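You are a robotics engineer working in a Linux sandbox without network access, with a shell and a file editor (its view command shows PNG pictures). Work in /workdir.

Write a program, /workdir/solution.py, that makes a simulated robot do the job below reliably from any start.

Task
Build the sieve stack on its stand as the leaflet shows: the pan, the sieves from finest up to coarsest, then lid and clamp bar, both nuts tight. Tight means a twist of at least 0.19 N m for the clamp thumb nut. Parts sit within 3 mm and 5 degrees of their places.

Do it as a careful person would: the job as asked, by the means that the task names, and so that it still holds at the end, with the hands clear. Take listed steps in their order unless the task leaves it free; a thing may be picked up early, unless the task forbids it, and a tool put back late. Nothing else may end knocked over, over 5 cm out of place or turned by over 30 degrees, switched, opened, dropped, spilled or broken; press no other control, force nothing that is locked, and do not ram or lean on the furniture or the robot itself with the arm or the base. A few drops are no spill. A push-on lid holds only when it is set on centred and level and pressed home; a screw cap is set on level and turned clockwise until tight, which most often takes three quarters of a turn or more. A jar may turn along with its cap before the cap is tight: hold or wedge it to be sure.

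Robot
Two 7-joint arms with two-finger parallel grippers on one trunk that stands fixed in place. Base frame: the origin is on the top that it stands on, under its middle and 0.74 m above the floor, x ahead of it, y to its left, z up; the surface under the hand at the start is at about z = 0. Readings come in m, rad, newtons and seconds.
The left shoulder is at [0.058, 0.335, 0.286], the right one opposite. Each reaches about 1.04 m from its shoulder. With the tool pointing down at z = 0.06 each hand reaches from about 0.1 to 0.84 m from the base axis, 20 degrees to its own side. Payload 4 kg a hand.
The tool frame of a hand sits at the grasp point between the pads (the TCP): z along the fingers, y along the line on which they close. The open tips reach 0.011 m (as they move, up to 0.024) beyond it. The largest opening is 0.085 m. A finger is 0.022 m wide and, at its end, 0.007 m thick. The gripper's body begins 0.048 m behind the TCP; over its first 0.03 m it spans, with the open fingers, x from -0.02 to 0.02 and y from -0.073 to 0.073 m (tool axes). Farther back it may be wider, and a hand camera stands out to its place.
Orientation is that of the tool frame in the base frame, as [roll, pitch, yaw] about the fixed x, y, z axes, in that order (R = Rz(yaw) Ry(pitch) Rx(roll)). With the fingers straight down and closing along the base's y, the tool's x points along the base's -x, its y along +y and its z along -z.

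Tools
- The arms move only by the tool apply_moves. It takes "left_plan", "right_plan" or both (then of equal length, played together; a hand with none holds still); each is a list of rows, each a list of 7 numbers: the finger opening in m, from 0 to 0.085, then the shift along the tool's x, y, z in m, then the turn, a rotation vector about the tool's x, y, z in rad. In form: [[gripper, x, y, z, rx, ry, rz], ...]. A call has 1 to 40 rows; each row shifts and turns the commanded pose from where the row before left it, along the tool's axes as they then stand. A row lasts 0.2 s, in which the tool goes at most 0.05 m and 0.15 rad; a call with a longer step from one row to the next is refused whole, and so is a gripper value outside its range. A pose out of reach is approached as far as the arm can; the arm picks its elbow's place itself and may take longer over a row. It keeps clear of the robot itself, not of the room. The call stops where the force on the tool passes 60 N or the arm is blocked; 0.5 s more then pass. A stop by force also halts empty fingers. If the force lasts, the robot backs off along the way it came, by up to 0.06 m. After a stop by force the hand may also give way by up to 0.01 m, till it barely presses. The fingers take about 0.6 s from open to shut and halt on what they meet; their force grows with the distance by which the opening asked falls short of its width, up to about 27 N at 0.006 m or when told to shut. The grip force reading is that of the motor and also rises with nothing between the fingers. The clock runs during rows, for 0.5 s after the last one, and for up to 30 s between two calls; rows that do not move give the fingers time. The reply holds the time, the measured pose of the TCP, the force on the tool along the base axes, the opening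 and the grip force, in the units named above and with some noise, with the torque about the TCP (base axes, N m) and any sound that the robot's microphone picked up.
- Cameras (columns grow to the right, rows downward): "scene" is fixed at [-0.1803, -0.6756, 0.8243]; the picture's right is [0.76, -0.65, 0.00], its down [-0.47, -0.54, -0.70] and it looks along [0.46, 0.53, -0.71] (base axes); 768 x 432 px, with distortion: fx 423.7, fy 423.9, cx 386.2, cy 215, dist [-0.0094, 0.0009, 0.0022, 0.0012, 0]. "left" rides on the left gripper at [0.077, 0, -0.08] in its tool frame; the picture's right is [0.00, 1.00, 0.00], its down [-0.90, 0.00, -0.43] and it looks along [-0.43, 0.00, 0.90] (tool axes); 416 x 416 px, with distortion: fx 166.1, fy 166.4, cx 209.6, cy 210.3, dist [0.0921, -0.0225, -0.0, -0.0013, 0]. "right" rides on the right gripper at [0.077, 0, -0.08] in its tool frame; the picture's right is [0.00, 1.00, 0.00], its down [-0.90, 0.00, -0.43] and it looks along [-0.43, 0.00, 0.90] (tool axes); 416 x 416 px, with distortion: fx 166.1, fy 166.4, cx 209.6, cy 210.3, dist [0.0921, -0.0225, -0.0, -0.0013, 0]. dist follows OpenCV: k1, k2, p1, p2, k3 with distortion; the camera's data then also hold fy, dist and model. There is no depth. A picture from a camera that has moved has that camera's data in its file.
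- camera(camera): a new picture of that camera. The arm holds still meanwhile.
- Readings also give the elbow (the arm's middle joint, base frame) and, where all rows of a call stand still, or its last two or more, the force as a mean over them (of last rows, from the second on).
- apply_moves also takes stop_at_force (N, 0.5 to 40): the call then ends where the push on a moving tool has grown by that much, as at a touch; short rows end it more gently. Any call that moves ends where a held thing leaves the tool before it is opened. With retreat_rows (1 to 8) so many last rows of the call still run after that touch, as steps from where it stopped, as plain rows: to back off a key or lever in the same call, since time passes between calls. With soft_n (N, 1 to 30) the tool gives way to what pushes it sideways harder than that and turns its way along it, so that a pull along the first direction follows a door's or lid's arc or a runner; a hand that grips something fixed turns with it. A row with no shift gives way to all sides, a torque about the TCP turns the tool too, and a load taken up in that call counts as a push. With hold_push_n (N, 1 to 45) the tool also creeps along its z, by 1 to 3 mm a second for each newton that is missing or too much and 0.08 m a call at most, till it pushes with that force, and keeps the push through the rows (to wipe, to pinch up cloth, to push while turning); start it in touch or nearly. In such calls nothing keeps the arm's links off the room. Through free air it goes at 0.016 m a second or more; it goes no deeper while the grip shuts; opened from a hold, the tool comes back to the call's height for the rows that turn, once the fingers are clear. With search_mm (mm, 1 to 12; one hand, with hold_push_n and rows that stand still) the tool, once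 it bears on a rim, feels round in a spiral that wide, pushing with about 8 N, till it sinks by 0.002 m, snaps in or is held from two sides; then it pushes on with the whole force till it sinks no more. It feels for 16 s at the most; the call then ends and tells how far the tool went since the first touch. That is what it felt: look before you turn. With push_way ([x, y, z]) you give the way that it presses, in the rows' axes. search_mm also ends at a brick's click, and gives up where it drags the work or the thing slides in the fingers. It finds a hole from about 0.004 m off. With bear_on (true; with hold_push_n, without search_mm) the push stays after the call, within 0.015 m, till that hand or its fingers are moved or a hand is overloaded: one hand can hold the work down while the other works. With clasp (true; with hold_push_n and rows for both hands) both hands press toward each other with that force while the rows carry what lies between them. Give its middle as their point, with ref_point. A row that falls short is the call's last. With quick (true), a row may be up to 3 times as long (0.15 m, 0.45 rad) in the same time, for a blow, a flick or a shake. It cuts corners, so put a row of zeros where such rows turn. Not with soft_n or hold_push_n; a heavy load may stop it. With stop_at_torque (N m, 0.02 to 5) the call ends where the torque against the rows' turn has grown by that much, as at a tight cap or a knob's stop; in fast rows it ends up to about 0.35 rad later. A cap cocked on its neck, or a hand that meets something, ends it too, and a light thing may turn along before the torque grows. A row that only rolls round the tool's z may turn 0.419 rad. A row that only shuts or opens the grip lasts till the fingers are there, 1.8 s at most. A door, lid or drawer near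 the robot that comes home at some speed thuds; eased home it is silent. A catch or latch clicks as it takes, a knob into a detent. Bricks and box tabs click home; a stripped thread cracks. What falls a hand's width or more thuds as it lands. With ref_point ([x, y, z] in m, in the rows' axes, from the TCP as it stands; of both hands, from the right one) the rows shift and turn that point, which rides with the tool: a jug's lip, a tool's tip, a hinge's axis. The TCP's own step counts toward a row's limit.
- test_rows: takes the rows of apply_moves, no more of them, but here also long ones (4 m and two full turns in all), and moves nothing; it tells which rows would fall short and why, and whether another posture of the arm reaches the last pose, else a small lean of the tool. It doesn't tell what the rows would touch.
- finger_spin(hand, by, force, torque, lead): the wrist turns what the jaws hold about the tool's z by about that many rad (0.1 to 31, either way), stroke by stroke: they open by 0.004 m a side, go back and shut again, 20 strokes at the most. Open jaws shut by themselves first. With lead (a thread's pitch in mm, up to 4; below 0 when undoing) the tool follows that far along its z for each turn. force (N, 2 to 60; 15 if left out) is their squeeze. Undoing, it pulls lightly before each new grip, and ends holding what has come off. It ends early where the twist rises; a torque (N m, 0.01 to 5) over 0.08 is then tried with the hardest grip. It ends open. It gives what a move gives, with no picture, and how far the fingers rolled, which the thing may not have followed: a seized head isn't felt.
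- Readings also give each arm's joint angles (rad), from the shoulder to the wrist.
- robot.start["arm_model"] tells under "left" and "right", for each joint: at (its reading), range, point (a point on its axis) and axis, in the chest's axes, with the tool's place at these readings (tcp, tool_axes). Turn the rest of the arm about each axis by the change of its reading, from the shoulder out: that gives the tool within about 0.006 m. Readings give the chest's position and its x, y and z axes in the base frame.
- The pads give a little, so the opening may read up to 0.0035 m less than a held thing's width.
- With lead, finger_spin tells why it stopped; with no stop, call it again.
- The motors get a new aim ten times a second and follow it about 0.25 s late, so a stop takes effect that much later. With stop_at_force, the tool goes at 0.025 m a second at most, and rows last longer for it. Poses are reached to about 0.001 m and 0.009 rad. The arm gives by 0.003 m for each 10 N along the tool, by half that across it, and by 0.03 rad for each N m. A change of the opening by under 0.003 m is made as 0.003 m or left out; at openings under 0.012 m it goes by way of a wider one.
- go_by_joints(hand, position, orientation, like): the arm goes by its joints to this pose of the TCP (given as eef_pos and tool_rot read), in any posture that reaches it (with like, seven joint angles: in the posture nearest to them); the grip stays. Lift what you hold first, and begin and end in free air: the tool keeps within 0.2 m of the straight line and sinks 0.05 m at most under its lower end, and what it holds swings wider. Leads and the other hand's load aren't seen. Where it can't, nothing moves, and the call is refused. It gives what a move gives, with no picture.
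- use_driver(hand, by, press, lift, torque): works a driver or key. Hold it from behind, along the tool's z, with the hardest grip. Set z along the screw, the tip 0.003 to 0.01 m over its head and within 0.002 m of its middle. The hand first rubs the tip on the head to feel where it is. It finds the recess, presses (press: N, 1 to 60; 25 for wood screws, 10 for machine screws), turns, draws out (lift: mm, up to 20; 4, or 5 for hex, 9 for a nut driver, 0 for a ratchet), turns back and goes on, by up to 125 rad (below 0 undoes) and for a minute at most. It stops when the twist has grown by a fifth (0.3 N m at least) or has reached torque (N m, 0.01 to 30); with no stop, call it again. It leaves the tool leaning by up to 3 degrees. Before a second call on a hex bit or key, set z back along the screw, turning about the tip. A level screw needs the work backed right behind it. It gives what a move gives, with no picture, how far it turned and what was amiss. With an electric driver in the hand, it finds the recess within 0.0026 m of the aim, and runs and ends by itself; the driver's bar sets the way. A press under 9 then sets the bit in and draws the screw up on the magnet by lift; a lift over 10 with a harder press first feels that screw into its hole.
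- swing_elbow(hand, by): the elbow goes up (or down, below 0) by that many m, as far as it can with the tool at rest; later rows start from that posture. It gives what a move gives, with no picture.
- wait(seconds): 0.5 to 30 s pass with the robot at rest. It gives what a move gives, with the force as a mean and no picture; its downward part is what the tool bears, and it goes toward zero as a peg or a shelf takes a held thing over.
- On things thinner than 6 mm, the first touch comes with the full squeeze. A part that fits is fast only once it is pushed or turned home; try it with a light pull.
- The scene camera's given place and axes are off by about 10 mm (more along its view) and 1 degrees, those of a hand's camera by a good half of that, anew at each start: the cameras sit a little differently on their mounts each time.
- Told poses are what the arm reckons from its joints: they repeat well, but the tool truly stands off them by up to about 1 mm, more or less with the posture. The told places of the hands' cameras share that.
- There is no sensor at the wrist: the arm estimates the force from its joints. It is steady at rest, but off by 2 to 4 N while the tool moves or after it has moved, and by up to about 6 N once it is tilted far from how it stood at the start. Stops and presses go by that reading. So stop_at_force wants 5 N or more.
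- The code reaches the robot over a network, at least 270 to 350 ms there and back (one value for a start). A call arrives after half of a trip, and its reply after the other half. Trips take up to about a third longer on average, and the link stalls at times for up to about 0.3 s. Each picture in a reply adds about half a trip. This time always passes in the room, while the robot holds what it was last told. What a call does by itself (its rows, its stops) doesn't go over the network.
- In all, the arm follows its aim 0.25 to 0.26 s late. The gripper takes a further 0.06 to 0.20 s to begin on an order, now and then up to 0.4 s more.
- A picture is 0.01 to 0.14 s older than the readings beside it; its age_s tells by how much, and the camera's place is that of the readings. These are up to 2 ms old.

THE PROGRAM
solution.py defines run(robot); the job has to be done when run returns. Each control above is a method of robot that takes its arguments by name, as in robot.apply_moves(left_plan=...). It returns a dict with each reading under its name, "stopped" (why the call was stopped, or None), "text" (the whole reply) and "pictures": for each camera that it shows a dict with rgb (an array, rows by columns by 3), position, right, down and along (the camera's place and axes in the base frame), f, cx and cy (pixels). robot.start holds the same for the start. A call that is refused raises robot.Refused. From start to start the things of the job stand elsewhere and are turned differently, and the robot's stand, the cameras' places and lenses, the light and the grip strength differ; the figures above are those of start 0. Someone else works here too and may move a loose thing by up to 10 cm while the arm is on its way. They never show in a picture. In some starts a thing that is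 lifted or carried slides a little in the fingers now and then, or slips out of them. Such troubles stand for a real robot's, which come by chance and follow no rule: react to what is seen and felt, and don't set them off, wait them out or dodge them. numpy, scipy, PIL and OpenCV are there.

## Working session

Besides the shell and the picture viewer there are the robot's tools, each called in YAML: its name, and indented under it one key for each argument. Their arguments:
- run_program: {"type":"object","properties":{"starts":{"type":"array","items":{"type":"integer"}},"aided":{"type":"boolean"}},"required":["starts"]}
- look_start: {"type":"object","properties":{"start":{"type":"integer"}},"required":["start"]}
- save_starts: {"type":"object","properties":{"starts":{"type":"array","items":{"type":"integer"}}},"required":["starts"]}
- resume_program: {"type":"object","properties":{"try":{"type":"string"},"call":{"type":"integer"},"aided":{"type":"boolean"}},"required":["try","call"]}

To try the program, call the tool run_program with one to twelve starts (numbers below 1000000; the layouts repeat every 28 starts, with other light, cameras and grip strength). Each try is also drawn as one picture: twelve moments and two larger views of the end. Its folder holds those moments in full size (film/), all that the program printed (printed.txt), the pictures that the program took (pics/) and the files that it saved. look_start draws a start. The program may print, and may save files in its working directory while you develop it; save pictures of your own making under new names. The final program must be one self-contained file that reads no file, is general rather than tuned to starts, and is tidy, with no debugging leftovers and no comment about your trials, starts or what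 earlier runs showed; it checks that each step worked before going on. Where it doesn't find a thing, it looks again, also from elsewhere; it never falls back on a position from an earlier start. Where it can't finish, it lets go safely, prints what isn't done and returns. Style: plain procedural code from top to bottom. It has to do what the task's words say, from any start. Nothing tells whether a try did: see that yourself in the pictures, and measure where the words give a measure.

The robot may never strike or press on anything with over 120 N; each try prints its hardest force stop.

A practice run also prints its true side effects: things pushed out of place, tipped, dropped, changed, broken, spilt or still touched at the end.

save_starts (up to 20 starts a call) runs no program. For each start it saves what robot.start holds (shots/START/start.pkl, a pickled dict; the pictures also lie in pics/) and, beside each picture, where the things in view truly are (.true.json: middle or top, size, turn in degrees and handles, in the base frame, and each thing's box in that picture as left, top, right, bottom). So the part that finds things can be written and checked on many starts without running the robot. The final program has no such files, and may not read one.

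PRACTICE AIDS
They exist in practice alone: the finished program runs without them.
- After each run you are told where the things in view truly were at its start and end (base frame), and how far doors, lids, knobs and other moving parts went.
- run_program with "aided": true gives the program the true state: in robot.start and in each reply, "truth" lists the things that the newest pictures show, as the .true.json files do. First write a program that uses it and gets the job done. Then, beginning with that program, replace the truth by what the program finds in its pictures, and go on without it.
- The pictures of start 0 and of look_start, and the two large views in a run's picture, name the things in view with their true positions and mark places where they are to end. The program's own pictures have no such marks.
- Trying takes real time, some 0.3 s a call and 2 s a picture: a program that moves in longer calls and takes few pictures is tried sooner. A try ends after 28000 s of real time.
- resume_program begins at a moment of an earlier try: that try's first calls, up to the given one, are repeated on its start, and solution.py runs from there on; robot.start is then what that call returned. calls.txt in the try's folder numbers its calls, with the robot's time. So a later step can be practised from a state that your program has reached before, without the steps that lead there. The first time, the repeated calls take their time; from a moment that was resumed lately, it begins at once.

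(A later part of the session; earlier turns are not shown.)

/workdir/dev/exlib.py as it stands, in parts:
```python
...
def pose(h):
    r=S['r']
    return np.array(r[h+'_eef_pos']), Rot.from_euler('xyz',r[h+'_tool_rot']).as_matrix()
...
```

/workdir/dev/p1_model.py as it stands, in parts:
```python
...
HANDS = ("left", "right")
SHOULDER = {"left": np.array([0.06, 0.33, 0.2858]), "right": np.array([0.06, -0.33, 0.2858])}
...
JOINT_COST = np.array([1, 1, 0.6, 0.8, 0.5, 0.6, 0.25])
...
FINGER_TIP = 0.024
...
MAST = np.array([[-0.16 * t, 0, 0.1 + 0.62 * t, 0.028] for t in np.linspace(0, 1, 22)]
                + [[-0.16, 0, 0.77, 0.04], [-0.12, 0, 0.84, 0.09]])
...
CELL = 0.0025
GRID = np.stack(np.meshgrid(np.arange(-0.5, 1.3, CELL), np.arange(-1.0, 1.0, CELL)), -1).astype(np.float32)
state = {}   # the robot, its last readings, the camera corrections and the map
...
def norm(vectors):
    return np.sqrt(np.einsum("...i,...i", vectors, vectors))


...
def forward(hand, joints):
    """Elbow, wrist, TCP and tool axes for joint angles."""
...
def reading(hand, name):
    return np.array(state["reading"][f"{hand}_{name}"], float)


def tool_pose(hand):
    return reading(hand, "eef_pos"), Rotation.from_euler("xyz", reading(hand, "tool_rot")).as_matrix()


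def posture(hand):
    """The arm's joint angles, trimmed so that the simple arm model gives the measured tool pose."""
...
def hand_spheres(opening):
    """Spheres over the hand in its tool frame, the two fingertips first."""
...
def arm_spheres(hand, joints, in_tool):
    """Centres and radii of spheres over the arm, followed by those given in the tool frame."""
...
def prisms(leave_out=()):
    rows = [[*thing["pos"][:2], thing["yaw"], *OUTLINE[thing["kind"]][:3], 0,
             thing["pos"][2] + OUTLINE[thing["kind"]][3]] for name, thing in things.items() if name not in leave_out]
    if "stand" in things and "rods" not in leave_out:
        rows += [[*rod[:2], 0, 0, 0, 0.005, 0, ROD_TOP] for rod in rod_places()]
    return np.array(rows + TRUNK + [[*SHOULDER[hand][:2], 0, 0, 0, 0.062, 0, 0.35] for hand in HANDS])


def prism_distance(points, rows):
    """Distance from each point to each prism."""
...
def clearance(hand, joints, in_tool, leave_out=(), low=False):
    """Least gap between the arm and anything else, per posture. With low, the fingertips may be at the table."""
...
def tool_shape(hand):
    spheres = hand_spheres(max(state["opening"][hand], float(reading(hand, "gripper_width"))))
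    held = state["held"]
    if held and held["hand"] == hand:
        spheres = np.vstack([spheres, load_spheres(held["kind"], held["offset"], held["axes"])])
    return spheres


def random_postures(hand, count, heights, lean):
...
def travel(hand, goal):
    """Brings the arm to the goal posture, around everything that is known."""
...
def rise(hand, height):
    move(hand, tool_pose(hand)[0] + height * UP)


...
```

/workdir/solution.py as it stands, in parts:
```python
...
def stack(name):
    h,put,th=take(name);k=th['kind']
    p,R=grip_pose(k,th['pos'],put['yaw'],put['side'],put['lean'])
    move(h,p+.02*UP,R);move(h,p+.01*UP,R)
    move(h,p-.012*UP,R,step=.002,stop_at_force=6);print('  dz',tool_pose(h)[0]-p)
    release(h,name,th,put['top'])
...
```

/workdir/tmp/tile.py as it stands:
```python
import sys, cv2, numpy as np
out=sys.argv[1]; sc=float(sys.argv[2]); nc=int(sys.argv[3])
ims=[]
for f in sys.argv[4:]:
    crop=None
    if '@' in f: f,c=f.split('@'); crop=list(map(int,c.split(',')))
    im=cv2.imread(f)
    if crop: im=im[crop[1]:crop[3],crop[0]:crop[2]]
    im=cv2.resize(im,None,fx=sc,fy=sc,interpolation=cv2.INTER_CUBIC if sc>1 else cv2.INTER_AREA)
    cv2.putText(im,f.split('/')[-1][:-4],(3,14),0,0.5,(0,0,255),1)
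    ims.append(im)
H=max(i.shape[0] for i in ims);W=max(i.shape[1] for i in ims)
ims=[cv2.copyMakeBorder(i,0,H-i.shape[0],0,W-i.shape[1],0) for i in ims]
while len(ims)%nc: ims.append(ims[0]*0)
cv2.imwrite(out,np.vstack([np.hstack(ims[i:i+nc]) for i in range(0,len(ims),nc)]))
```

run_program:
  starts: [19]
  aided: true

```text
start 19: the program crashed; ended at 687 s after 267 calls; force stops 0; side effects: none; picture: runs/011_start19/film.png
truly, at the start (base frame, m): sieve stand middle [0.418, 0.001, 0.117], turned -90.0 degrees; receiver pan middle [0.414, -0.494, 0.014], turned -142.0 degrees; small test sieve middle [0.258, 0.18, 0.014], turned -92.0 degrees; small test sieve middle [0.4, -0.326, 0.014], turned -85.0 degrees; small test sieve middle [0.292, 0.315, 0.014], turned -101.0 degrees; small test sieve middle [0.12, -0.13, 0.014], turned 21.0 degrees; small test sieve middle [0.469, 0.331, 0.014], turned -173.0 degrees; small test sieve middle [0.207, -0.33, 0.014], turned 12.0 degrees; small test sieve middle [0.39, 0.178, 0.014], turned -90.0 degrees; small test sieve middle [0.392, -0.193, 0.014], turned -94.0 degrees; sieve lid middle [0.295, 0.46, 0.016], turned 2.0 degrees; clamp bar middle [0.246, 0.001, 0.006], turned -91.0 degrees; clamp thumb nut middle [0.293, -0.188, 0.008], turned -96.0 degrees; clamp thumb nut middle [0.119, 0.021, 0.008], turned -172.0 degrees; leaflet middle [0.644, -0.274, 0.133], turned -78.0 degrees
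truly, at the end (base frame, m): sieve stand middle [0.418, 0.001, 0.117], turned -90.0 degrees; receiver pan middle [0.418, 0.002, 0.027], turned -39.0 degrees; small test sieve middle [0.418, 0.001, 0.047], turned -58.0 degrees; small test sieve middle [0.418, 0.001, 0.067], turned -97.0 degrees; small test sieve middle [0.417, 0.001, 0.087], turned -83.0 degrees; small test sieve middle [0.418, 0.001, 0.107], turned 152.0 degrees; small test sieve middle [0.418, 0.002, 0.128], turned -174.0 degrees; small test sieve middle [0.418, 0.001, 0.148], turned 139.0 degrees; small test sieve middle [0.418, 0.002, 0.168], turned -116.0 degrees; small test sieve middle [0.418, 0.001, 0.188], turned -15.0 degrees; sieve lid middle [0.418, 0.002, 0.21], turned -29.0 degrees; clamp bar middle [0.419, 0.001, 0.214], turned -90.0 degrees; clamp thumb nut middle [0.418, -0.087, 0.22], turned 151.0 degrees; clamp thumb nut middle [0.119, 0.021, 0.008], turned -172.0 degrees; leaflet middle [0.644, -0.274, 0.133], turned -78.0 degrees
3.5
  dz [0.0008 0.0004 0.    ]
bar right [0.4188 0.0014 0.229 ] F [1.1, -1.6, -1.1] M [0.38, 0.14, 0.24] w 0.0359 t 388.9
  TRUE [('clamp bar', [0.418, 0.001, 0.209], [0.203, 0.215], 0, -90.0)]
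  TRUE [('clamp bar', [0.418, 0.001, 0.209], [0.203, 0.215], 0, -90.0)]
first nut right lean 0.0 w 0.0265 off [-0.0006 -0.0003  0.028 ] t 408.5
  TRUE [('clamp thumb nut', [0.418, -0.088, 0.245], [0.236, 0.253], 1, -96.0)]
over right [ 0.4182 -0.0872  0.2643] F [-0.1, -0.1, 2.8] M [-0.02, -0.05, 0.07] w 0.0265 t 419.6
  dz [-0.0005  0.0004  0.007 ]
nut right [ 0.4175 -0.0866  0.2505] F [-1.2, -1.5, 2.7] M [0.49, -0.03, 0.21] w 0.0265 t 423.1
  TRUE [('clamp thumb nut', [0.418, -0.087, 0.23], [0.222, 0.238], 0, -96.0)]
    finger_spin STOP None ['fingers rolled: 16.232', 'strokes: 6'] t 491.1
spin right [ 0.418  -0.0862  0.2457] F [1.5, -1.5, 0.3] M [0.39, 0.29, 0.13] w 0.0403 t 491.1
  TRUE [('clamp thumb nut', [0.418, -0.087, 0.227], [0.219, 0.235], 0, 53.0)]
    finger_spin STOP None ['fingers rolled: 12.566', 'strokes: 5'] t 552.8
spin right [ 0.4183 -0.0862  0.2423] F [0.8, -1.2, 1.1] M [0.11, 0.03, 0.13] w 0.0397 t 552.8
  TRUE [('clamp thumb nut', [0.418, -0.087, 0.224], [0.216, 0.232], 0, 47.0)]
    finger_spin STOP None ['fingers rolled: 12.566', 'strokes: 5'] t 614.6
spin right [ 0.419  -0.0862  0.2388] F [0.1, -1.2, -1.3] M [0.28, -0.02, 0.22] w 0.0389 t 614.6
  TRUE [('clamp thumb nut', [0.418, -0.087, 0.222], [0.214, 0.23], 0, 46.0)]
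    finger_spin STOP the twist at the wrist rose to the torque asked for ['fingers rolled: 10.926', 'strokes: 6', 'stopped: the twist at the wrist rose to the torque asked for'] t 683.3
spin right [ 0.4176 -0.0855  0.2373] F [1.4, -1.5, 1.5] M [0.24, 0.42, 0.15] w 0.0389 t 683.3
  TRUE [('clamp thumb nut', [0.418, -0.087, 0.22], [0.212, 0.228], 0, 151.0)]
  TRUE [('clamp thumb nut', [0.418, -0.087, 0.22], [0.212, 0.228], 0, 151.0)]
Traceback (most recent call last):
  File "solution.py", line 491, in run
    for n in NUTS: nut(n)
                   ~~~^^^
  File "solution.py", line 477, in nut
    h,put,th=take(name);truth(h)
             ~~~~^^^^^^
  File "solution.py", line 444, in take
    pick,put=pairs[0];h=pick['hand'];th=things[name];k=th['kind']
             ~~~~~^^^
IndexError: list index out of range
```

```bash
cd /workdir; sed -n '/^black/,$p' runs/011_start19/printed.txt | cut -c1-420
```

```text
black right lean 0.2 w 0.0048 off [-0.0042  0.0518  0.0386] t 210.3
  dz [0.0002 0.0004 0.0003]
  TRUE [('small test sieve', [0.418, 0.001, 0.128], [0.114, 0.141], 0, -174.0)]
green right lean -0.4 w 0.0053 off [0.0075 0.0519 0.0388] t 241.5
  dz [0.0002 0.0003 0.0009]
  TRUE [('small test sieve', [0.418, 0.0, 0.148], [0.134, 0.161], 0, 139.0)]
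white right lean 0.0 w 0.004 off [ 0.0004 -0.0517  0.0361] t 277.0
  dz [-0.0001  0.0004 -0.    ]
  TRUE [('small test sieve', [0.418, 0.001, 0.167], [0.154, 0.181], 0, -116.0)]
red right lean 0.0 w 0.0053 off [-0.0004 -0.0514  0.0367] t 309.0
  dz [0.0004 0.     0.0009]
  TRUE [('small test sieve', [0.418, 0.0, 0.187], [0.174, 0.201], 0, -15.0)]
lid right lean 0.4 w 0.0216 off [-0.01   -0.0002  0.039 ] t 340.5
  dz [0.0002 0.0003 0.0006]
  TRUE [('sieve lid', [0.418, 0.001, 0.21], [0.194, 0.226], 0, -29.0)]
bar right lean 0.0 w 0.0359 off [-0.0008 -0.0002  0.0256] t 372.1
  TRUE [('clamp bar', [0.417, 0.001, 0.243], [0.237, 0.249], 0, -90.0)]
over right [0.4178 0.0013 0.2624] F [0.7, -0.9, 0.2] M [0.29, 0.02, 0.13] w 0.0359 t 383.5
  dz [0.0008 0.0004 0.    ]
bar right [0.4188 0.0014 0.229 ] F [1.1, -1.6, -1.1] M [0.38, 0.14, 0.24] w 0.0359 t 388.9
  TRUE [('clamp bar', [0.418, 0.001, 0.209], [0.203, 0.215], 0, -90.0)]
  TRUE [('clamp bar', [0.418, 0.001, 0.209], [0.203, 0.215], 0, -90.0)]
first nut right lean 0.0 w 0.0265 off [-0.0006 -0.0003  0.028 ] t 408.5
  TRUE [('clamp thumb nut', [0.418, -0.088, 0.245], [0.236, 0.253], 1, -96.0)]
over right [ 0.4182 -0.0872  0.2643] F [-0.1, -0.1, 2.8] M [-0.02, -0.05, 0.07] w 0.0265 t 419.6
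  dz [-0.0005  0.0004  0.007 ]
nut right [ 0.4175 -0.0866  0.2505] F [-1.2, -1.5, 2.7] M [0.49, -0.03, 0.21] w 0.0265 t 423.1
  TRUE [('clamp thumb nut', [0.418, -0.087, 0.23], [0.222, 0.238], 0, -96.0)]
    finger_spin STOP None ['fingers rolled: 16.232', 'strokes: 6'] t 491.1
spin right [ 0.418  -0.0862  0.2457] F [1.5, -1.5, 0.3] M [0.39, 0.29, 0.13] w 0.0403 t 491.1
  TRUE [('clamp thumb nut', [0.418, -0.087, 0.227], [0.219, 0.235], 0, 53.0)]
    finger_spin STOP None ['fingers rolled: 12.566', 'strokes: 5'] t 552.8
spin right [ 0.4183 -0.0862  0.2423] F [0.8, -1.2, 1.1] M [0.11, 0.03, 0.13] w 0.0397 t 552.8
  TRUE [('clamp thumb nut', [0.418, -0.087, 0.224], [0.216, 0.232], 0, 47.0)]
    finger_spin STOP None ['fingers rolled: 12.566', 'strokes: 5'] t 614.6
spin right [ 0.419  -0.0862  0.2388] F [0.1, -1.2, -1.3] M [0.28, -0.02, 0.22] w 0.0389 t 614.6
  TRUE [('clamp thumb nut', [0.418, -0.087, 0.222], [0.214, 0.23], 0, 46.0)]
    finger_spin STOP the twist at the wrist rose to the torque asked for ['fingers rolled: 10.926', 'strokes: 6', 'stopped: the twist at the wrist rose to the torque asked for'] t 683.3
spin right [ 0.4176 -0.0855  0.2373] F [1.4, -1.5, 1.5] M [0.24, 0.42, 0.15] w 0.0389 t 683.3
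  TRUE [('clamp thumb nut', [0.418, -0.087, 0.22], [0.212, 0.228], 0, 151.0)]
  TRUE [('clamp thumb nut', [0.418, -0.087, 0.22], [0.212, 0.228], 0, 151.0)]
Traceback (most recent call last):
  File "solution.py", line 491, in run
    for n in NUTS: nut(n)
                   ~~~^^^
  File "solution.py", line 477, in nut
    h,put,th=take(name);truth(h)
             ~~~~^^^^^^
  File "solution.py", line 444, in take
    pick,put=pairs[0];h=pick['hand'];th=things[name];k=th['kind']
             ~~~~~^^^
IndexError: list index out of range
```

```bash
cd /workdir; ls -l --time-style=full-iso runs/011_start19/pics/*.png | awk '{print $7, $9}' | sed 's/runs.*pics.//; s/\.[0-9]* / /' | awk 'NR%4==0' | tr '\n' ';'; echo; ls -ld --time-style=full-iso runs/010_start19/* runs/011_start19/* | awk '{print $7,$9}'; ls -l --time-style=full-iso runs/011_start19/pics/*.png | tail -8 | awk '{print $7,$9}'; grep -n MOVED runs/011_start19/printed.txt | cut -c1-200; python tmp/tile.py tmp/a.png 1.0 4 $(ls runs/011_start19/pics/*right.png | tail -22 | sed -n '1p;3p;5p;6p;7p;8p;13p;15p;16p;17p;18p;22p')
```

```text
00:00:00 014_right.png;00:00:00 038_right.png;00:00:00 063_right.png;00:00:00 075_right.png;00:00:00 099_right.png;00:00:00 122_right.png;00:00:00 143_right.png;00:00:00 166_right.png;00:00:00 189_right.png;00:00:00 212_right.png;00:00:00 233_right.png;00:00:00 253_right.png;00:00:00 265_right.png;00:00:00 278_right.png;00:00:00 290_right.png;00:00:00 299_right.png;00:00:00 311_right.png;
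00:00:00.000000000 runs/010_start19/calls.txt
20:15:52.378082399 runs/010_start19/film
00:00:00.000000000 runs/010_start19/film.png
20:15:41.551760504 runs/010_start19/pics
20:15:41.558081943 runs/010_start19/printed.txt
20:10:49.437986538 runs/010_start19/solution.py
00:00:00.000000000 runs/011_start19/calls.txt
20:31:29.842121940 runs/011_start19/film
00:00:00.000000000 runs/011_start19/film.png
20:31:16.141596245 runs/011_start19/pics
20:31:16.422121374 runs/011_start19/printed.txt
20:17:31.015827649 runs/011_start19/solution.py
00:00:00.000000000 runs/011_start19/pics/292_right.png
00:00:00.000000000 runs/011_start19/pics/294_right.png
00:00:00.000000000 runs/011_start19/pics/296_right.png
00:00:00.000000000 runs/011_start19/pics/299_right.png
00:00:00.000000000 runs/011_start19/pics/302_right.png
00:00:00.000000000 runs/011_start19/pics/305_right.png
00:00:00.000000000 runs/011_start19/pics/308_right.png
00:00:00.000000000 runs/011_start19/pics/311_right.png
7:MOVED low yellow [ 0.4   -0.326  0.   ] [('small test sieve', [0.321, -0.341, 0.014], [0.0, 0.027], 0, -85.0)]
```

View /workdir/tmp/a.png

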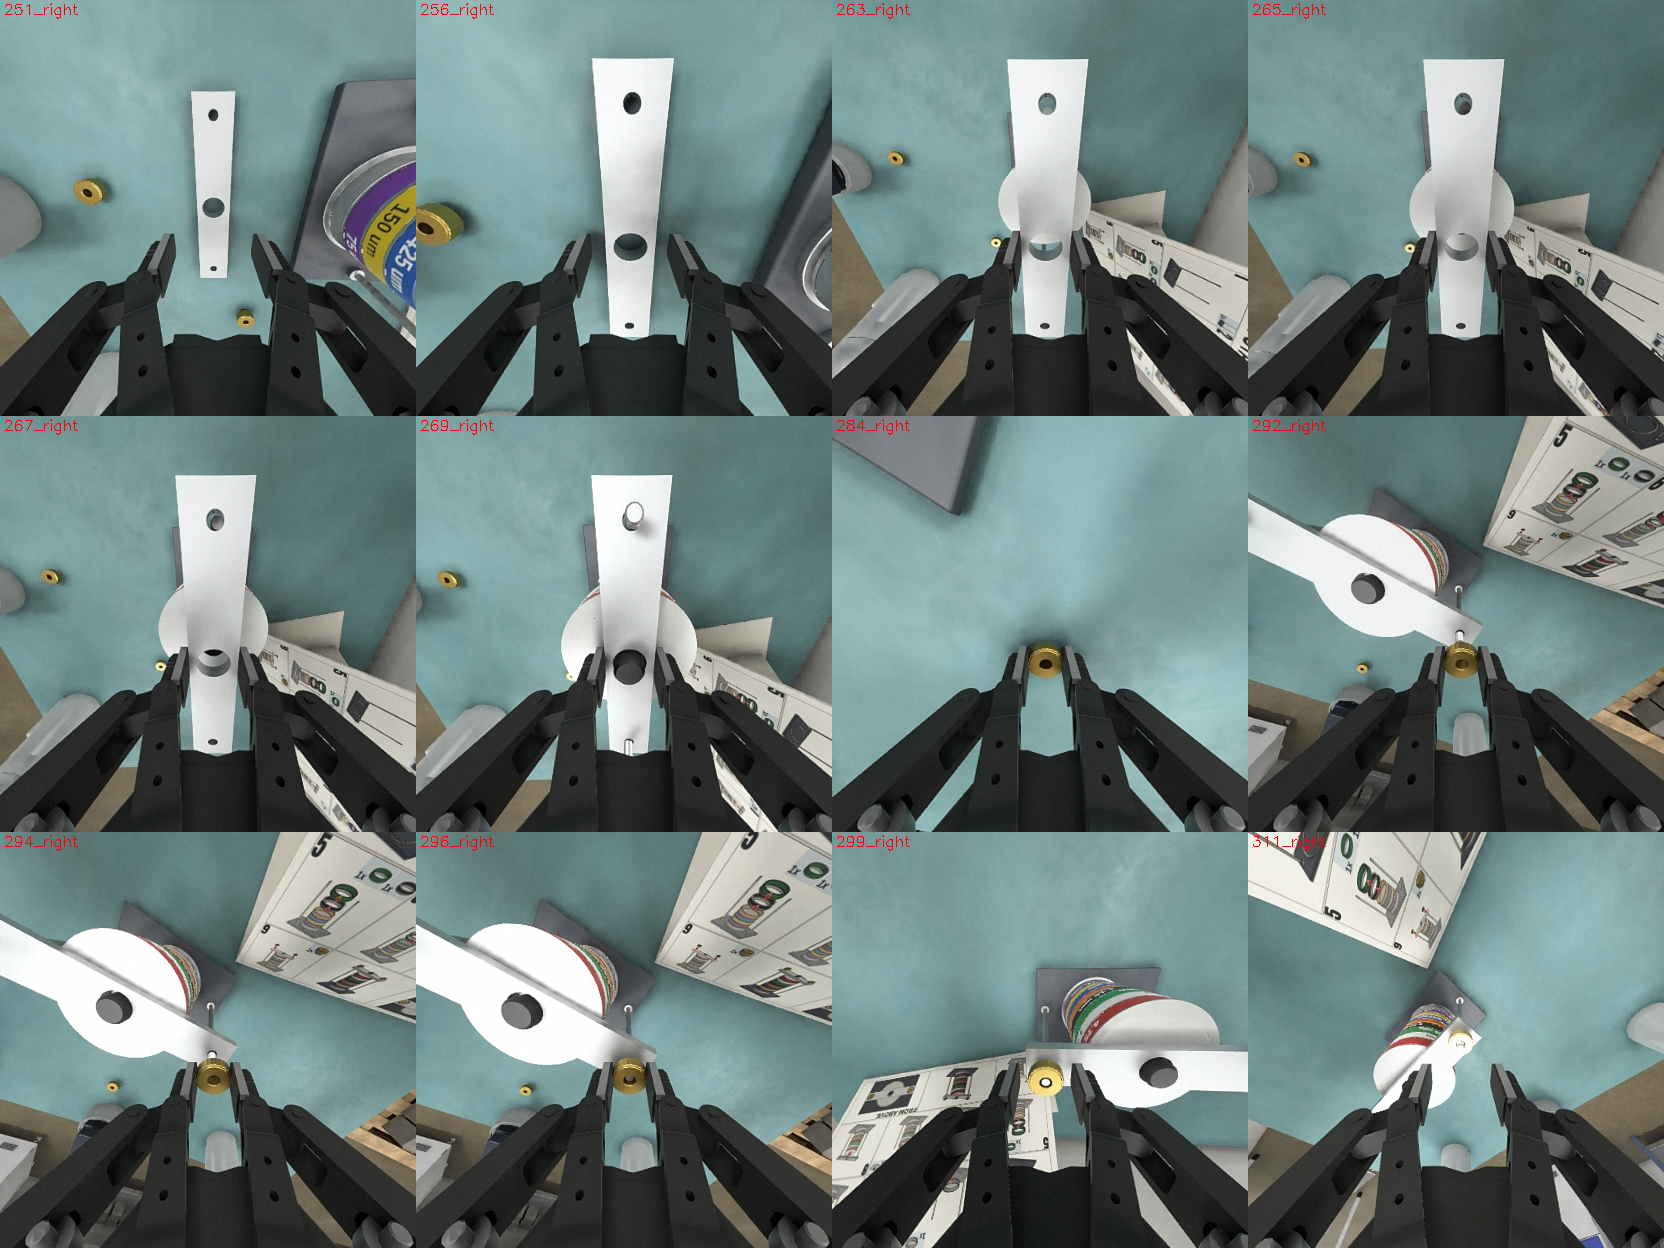

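```bash
cd /workdir
cat > dev/p2_see.py <<'E'


# ------------------------------------------------------------------ pictures

def camera_pose(view, correction=None):
    """Place of the camera and its axes as rows, with the correction of its mount."""
    correction = state["correction"][view["hand"]] if correction is None else correction
    return view["place"] + correction[:3] @ view["axes"], Rotation.from_rotvec(correction[3:]).as_matrix() @ view["axes"]


def project(view, points, pose=None):
    """Pixels of points. Those behind or far beside the camera come to lie outside the picture."""
    place, axes = camera_pose(view) if pose is None else pose
    local = (points - place.astype(points.dtype)) @ axes.T.astype(points.dtype)
    depth = np.maximum(local[..., 2], 1e-4)
    x, y = np.clip(local[..., 0] / depth, -9, 9), np.clip(local[..., 1] / depth, -9, 9)
    k1, k2, p1, p2, k3 = view["dist"]
    r2 = np.minimum(x * x + y * y, 3.6)
    gain = 1 + r2 * (k1 + r2 * (k2 + r2 * k3))
    (fx, _, cx), (_, fy, cy), _ = view["lens"].tolist()
    return np.stack([(x * gain + 2 * p1 * x * y + p2 * (r2 + 2 * x * x)) * fx + cx,
                     (y * gain + 2 * p2 * x * y + p1 * (r2 + 2 * y * y)) * fy + cy], -1)


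def sample(layer, pixels):
    flat = pixels.reshape(-1, pixels.shape[-2], 2).astype(np.float32)
    return cv2.remap(layer, flat, None, cv2.INTER_LINEAR).reshape(pixels.shape[:-1] + layer.shape[2:])


def unhidden(view):
    """1 for the pixels that the robot itself doesn't cover."""
    hand, size = view["hand"], view["rgb"].shape[0]
    place, axes = camera_pose(view)
    pixels = np.stack(np.meshgrid(*[np.arange(2.0, size, 4)] * 2), -1).reshape(-1, 1, 2)
    rays = np.c_[cv2.undistortPoints(pixels, view["lens"], np.array(view["dist"]))[:, 0], np.ones(len(pixels))] @ axes
    rays /= norm(rays)[:, None]
    balls = [MAST, [[x, 0, 0.09, 0.042] for x in np.linspace(-0.09, 0.055, 5)] + [[0, 0, 0.03, 0.048]]]
    for arm in HANDS:
        spheres = np.c_[arm_spheres(arm, reading(arm, "joint angles"), hand_spheres(0.085))]
        balls += [spheres[:11] if arm == hand else spheres, [[*SHOULDER[arm][:2], z, 0.055] for z in np.arange(1, 8) * 0.04]]
    balls = np.vstack(balls)
    ahead = rays @ (balls[:, :3] - place).T
    covered = ((ahead > 0) & (norm(balls[:, :3] - place) ** 2 - ahead ** 2 < balls[:, 3] ** 2)).any(1)
    mask = cv2.resize((~covered).astype(np.uint8).reshape(size // 4, -1), (size, size), interpolation=cv2.INTER_NEAREST)
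    half = float(reading(hand, "gripper_width")) / 2
    tip = FINGER_TIP - 0.013 * (half / 0.0425) ** 3
    finger = np.array([[0.012, 0, -0.044], [0.012, 0.6 * half, -0.044], [-0.011, half, tip], [0.012, half, tip],
                       [0.012, half + 0.009, tip], [0.012, half + 0.01, tip - 0.036], [0.012, half + 0.022, tip - 0.036],
                       [0.012, 0.055 + 0.55 * half, -0.06 + 0.3 * half], [0.012, 0.06, -0.075], [0.012, 0, -0.075]])
    pos, rot = view["tool"]
    for side in (1, -1):
        outline = np.rint(project(view, pos + finger * [1, side, 1] @ rot.T)).astype(np.int32)
        cv2.fillPoly(mask, [outline], 0)
        cv2.polylines(mask, [outline], True, 0, 5 if state["correction"][hand].any() else 25)
    mask[:2] = mask[-2:] = mask[:, :2] = mask[:, -2:] = 0
    return mask.astype(np.float32)


def make_view(hand, picture):
    axes = Rotation.from_matrix([picture["right"], picture["down"], picture["along"]]).as_matrix()
    place = np.array(picture["position"], float)
    if hand not in state["mount"]:
        pos, rot = tool_pose(hand)
        state["mount"][hand] = axes @ (pos - place), axes @ rot
    to_tool, tool_axes = state["mount"][hand]
    view = dict(hand=hand, rgb=picture["rgb"].astype(np.float32), place=place, axes=axes,
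                tool=(place + to_tool @ axes, axes.T @ tool_axes), dist=[float(k) for k in picture["dist"]],
                lens=np.array([[picture["f"], 0, picture["cx"]], [0, picture["fy"], picture["cy"]], [0, 0, 1.0]]))
    view["open"] = unhidden(view)
    return view


def take_picture(hand):
    return make_view(hand, state["robot"].camera(camera=hand)["pictures"][hand])


def tones(rgb):
    """Two colour ratios and the brightness, all as logarithms."""
    red, green, blue = np.moveaxis(np.log(rgb + 6), -1, 0)
    return np.stack([green - red, blue - green, green], -1)


def table_pixels(view):
    """1 where the picture shows bare table. Its tone is the commonest one that is clearly not grey."""
    tone = tones(cv2.GaussianBlur(view["rgb"], (0, 0), 0.8))
    usual = state["table_tone"].get(view["hand"])
    if usual is None:
        alike = (view["open"] > 0) & (tone[..., 0] > 0.08) & (abs(tone[..., 1]) < 0.2) & (tone[..., 2] > 4)
    else:
        alike = (view["open"] > 0) & (abs(tone - usual) < [0.1, 0.05, 0.8]).all(-1)
    view["table_tone"] = np.median(tone[alike], 0) if usual is None or alike.sum() > 5000 else usual
    state["table_tone"].setdefault(view["hand"], view["table_tone"])
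    off = tone - view["table_tone"]
    return ((abs(off[..., 0] - 0.06) < 0.17) & (abs(off[..., 1]) < 0.08) & (off[..., 2] > -1.2)) * view["open"]


def level_points(places, height):
    return np.concatenate([places, np.full_like(places[..., :1], height)], -1)


def add_to_map(view):
    pixels = project(view, level_points(GRID, 0))
    bare = cv2.morphologyEx((sample(table_pixels(view), pixels) > 0.7).astype(np.uint8), cv2.MORPH_OPEN, np.ones((5, 5))) > 0
    distance = norm(level_points(GRID, 0) - view["place"].astype(np.float32))
    state["bare"] |= bare & (distance < 0.9)
    near = (sample(view["open"], pixels) > 0.5) & (distance < 0.66)
    state["looks"] += near * np.where(bare, 9, 1)


def signed_distance(inside):
    """Distance to a region of the map, negative within it."""
    inside = inside.astype(np.uint8)
    return (cv2.distanceTransform(1 - inside, cv2.DIST_L2, 5) - cv2.distanceTransform(inside, cv2.DIST_L2, 5)) * CELL


def update_map():
    """Works out where the arms may go: over the table, and low only where no tall thing may stand."""
    _, labels, stats, _ = cv2.connectedComponentsWithStats(state["bare"].astype(np.uint8))
    bare = (stats[labels, cv2.CC_STAT_AREA] * CELL ** 2 > 0.02) & (labels > 0)
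    table = np.zeros(bare.shape, np.uint8)
    cv2.fillConvexPoly(table, cv2.convexHull(cv2.findNonZero((bare | state["footprint"]).astype(np.uint8))), 1)
    state["to_table"] = signed_distance(table)
    state["to_bounds"] = -state["to_table"]
    rows = prisms()
    for row in rows:
        bare |= prism_distance(level_points(GRID, row[6]), row[None])[..., 0] < 0.015
    disc = cv2.getStructuringElement(cv2.MORPH_ELLIPSE, (29, 29))
    state["to_tall"] = signed_distance(cv2.morphologyEx((~bare & (table > 0)).astype(np.uint8), cv2.MORPH_OPEN, disc))


def best_outlook(wanted):
    """The hand and posture from which most of the wanted places on the table can be seen."""
    best = []
    for hand in HANDS:
        joints = random_postures(hand, 700, (0.33, 0.48), (-0.1, 0.6))
        joints = joints[clearance(hand, joints, tool_shape(hand)) > 0.03]
        _, _, pos, rot = forward(hand, joints)
        to_tool, tool_axes = state["mount"][hand]
        local = (wanted - pos[:, None]) @ rot @ tool_axes.T + to_tool
        across, down = local[..., 0] / abs(local[..., 2]), local[..., 1] / abs(local[..., 2])
        count = ((local[..., 2] > 0) & (abs(across) < 1.05) & (abs(down + 0.5) < 0.58) & (norm(local) < 0.62)).sum(1)
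        effort = norm((joints - reading(hand, "joint angles")) * JOINT_COST)
        best += [(count[i] / (3 + effort[i]), count[i], hand, joints[i]) for i in range(len(joints))]
    return max(best, key=lambda option: option[0])[1:]
E
cat > dev/aid1.py <<'E'

import pickle,time
np.set_printoptions(precision=4,suppress=True,linewidth=170)
KNOWN=('hardest press','stops so far','t:','left_','right_','chest','left joints','right joints')
_command=command
def command(control,**a):
    s=_command(control,**a);r=state['reading']
    tx=[l for l in r['text'].split('\n') if not l.startswith(KNOWN)]
    if (s or tx) and 'as much as was asked' not in str(s): print('   ',control,'STOP',s,[l for l in tx if l!=s],'t',r['t'])
    return s
VIEWS=[]
def take_picture(hand):
    r=state['robot'].camera(camera=hand);VIEWS.append((hand,{k:v for k,v in state['reading'].items() if k not in('pictures','arm_model','truth')},r['pictures'][hand],r.get('truth')))
    return make_view(hand,r['pictures'][hand])
def run(robot):
    state.update(robot=robot,reading=robot.start,opening={h:.085 for h in HANDS},held=None,mount={},table_tone={},correction={h:np.zeros(6) for h in HANDS},
        bare=np.zeros(GRID.shape[:2],bool),looks=np.zeros(GRID.shape[:2],int))
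    foot=np.zeros(GRID.shape[:2],bool)
    for h in HANDS:
        c,r=arm_spheres(h,posture(h),hand_spheres(.085))
        for cc,rr in zip([*c[::2],SHOULDER[h]],[*r[::2],.06]): foot|=norm(GRID-cc[:2].astype(np.float32))<rr
    state['footprint']=foot
    try:
        for h in HANDS:
            VIEWS.append((h,{k:v for k,v in robot.start.items() if k not in('pictures','arm_model','truth')},robot.start['pictures'][h],robot.start['truth']))
            add_to_map(make_view(h,robot.start['pictures'][h]))
        update_map()
        for h in HANDS:
            rise(h,max(.01,.34-tool_pose(h)[0][2]))
        for i in range(14):
            t0=time.process_time()
            want=((state['looks']<2)&(state['to_table']<.08))[::12,::12]
            n,h,q=best_outlook(level_points(GRID[::12,::12][want],0))
            print(i,want.sum(),n,h,q.round(2),end=' ')
            if n<6: break
            try: travel(h,q)
            except RuntimeError as e: print(e)
            add_to_map(take_picture(h));update_map();print(state['reading']['t'],round(time.process_time()-t0,1))
    finally:
        pickle.dump(VIEWS,open('views.pkl','wb'))
        im=np.dstack([state['bare']*120+(state['to_table']<0)*60,np.minimum(state['looks'],3)*60,(state['to_tall']<0)*255]).astype(np.uint8)
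        cv2.imwrite('map.png',im[::-1])
E
cat dev/p1_model.py dev/p2_see.py dev/p4_grasp.py dev/aid1.py > solution.py
cat > tmp/t2.py <<'E'
exec(open('solution.py').read())
ims=[]
for s in (0,1,14,17):
    st=pickle.load(open(f'shots/{s}/start.pkl','rb'))
    state.update(reading=st,mount={},table_tone={},correction={h:np.zeros(6) for h in HANDS})
    for h in HANDS:
        v=make_view(h,st['pictures'][h]);t=table_pixels(v);im=v['rgb'].copy();im[v['open']==0]*=[1,.5,.5];im[v['open']==0]+=[60,0,0];im[t>0]*=[.5,1,.5];ims.append(im.clip(0,255)[...,::-1])
cv2.imwrite('tmp/a.png',np.vstack([np.hstack(ims[:4]),np.hstack(ims[4:])]))
E
python tmp/t2.py
```

```text
[ WARN:0@0.614] global loadsave.cpp:1063 imwrite_ Unsupported depth image for selected encoder is fallbacked to CV_8U.
```

View /workdir/tmp/a.png

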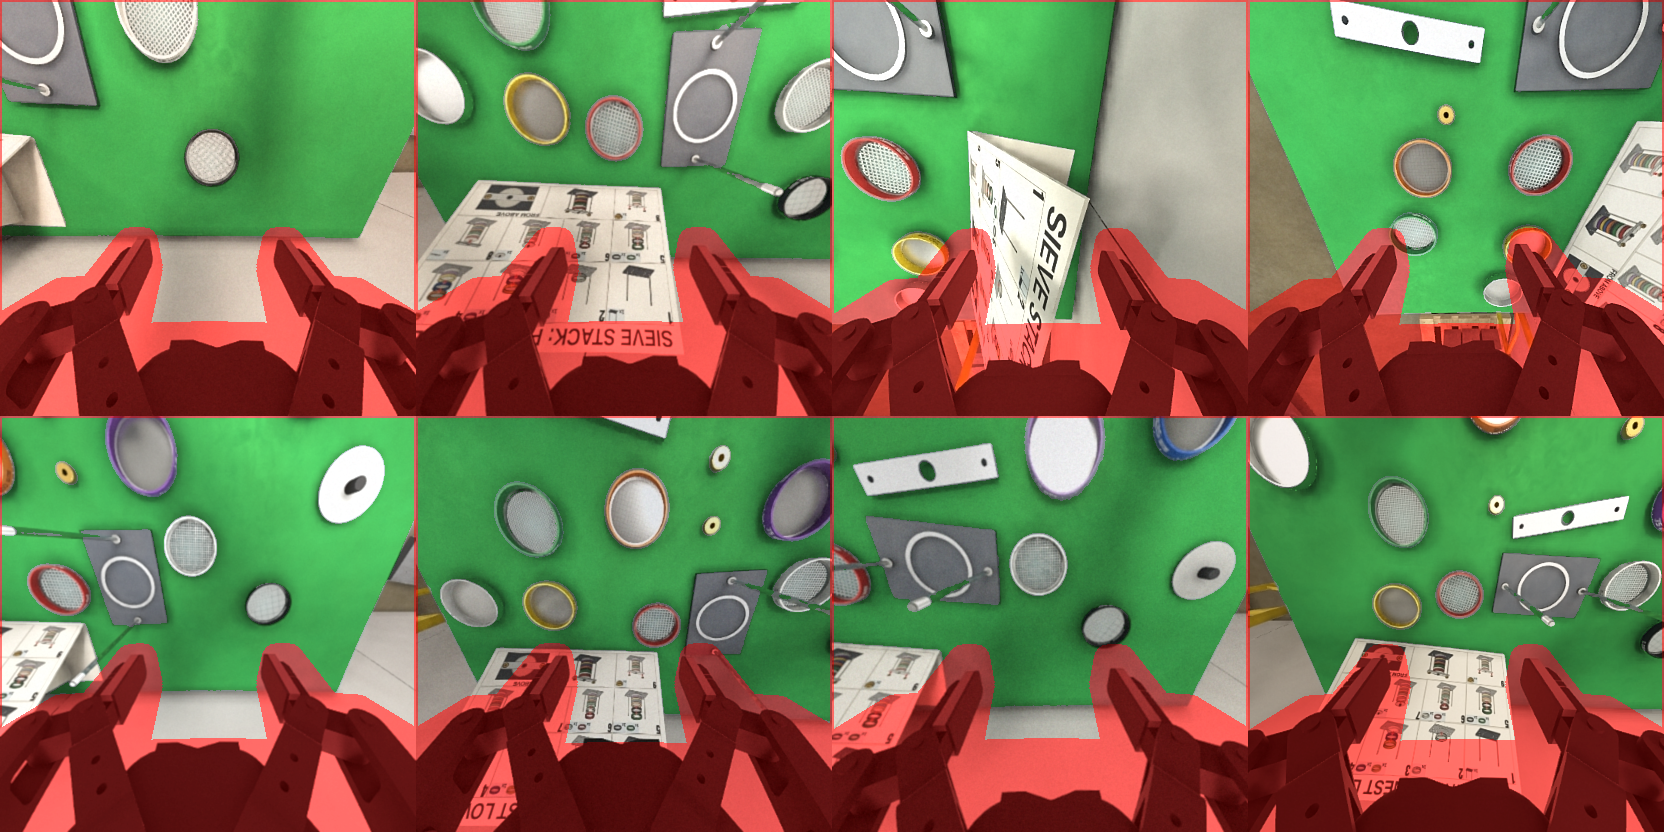

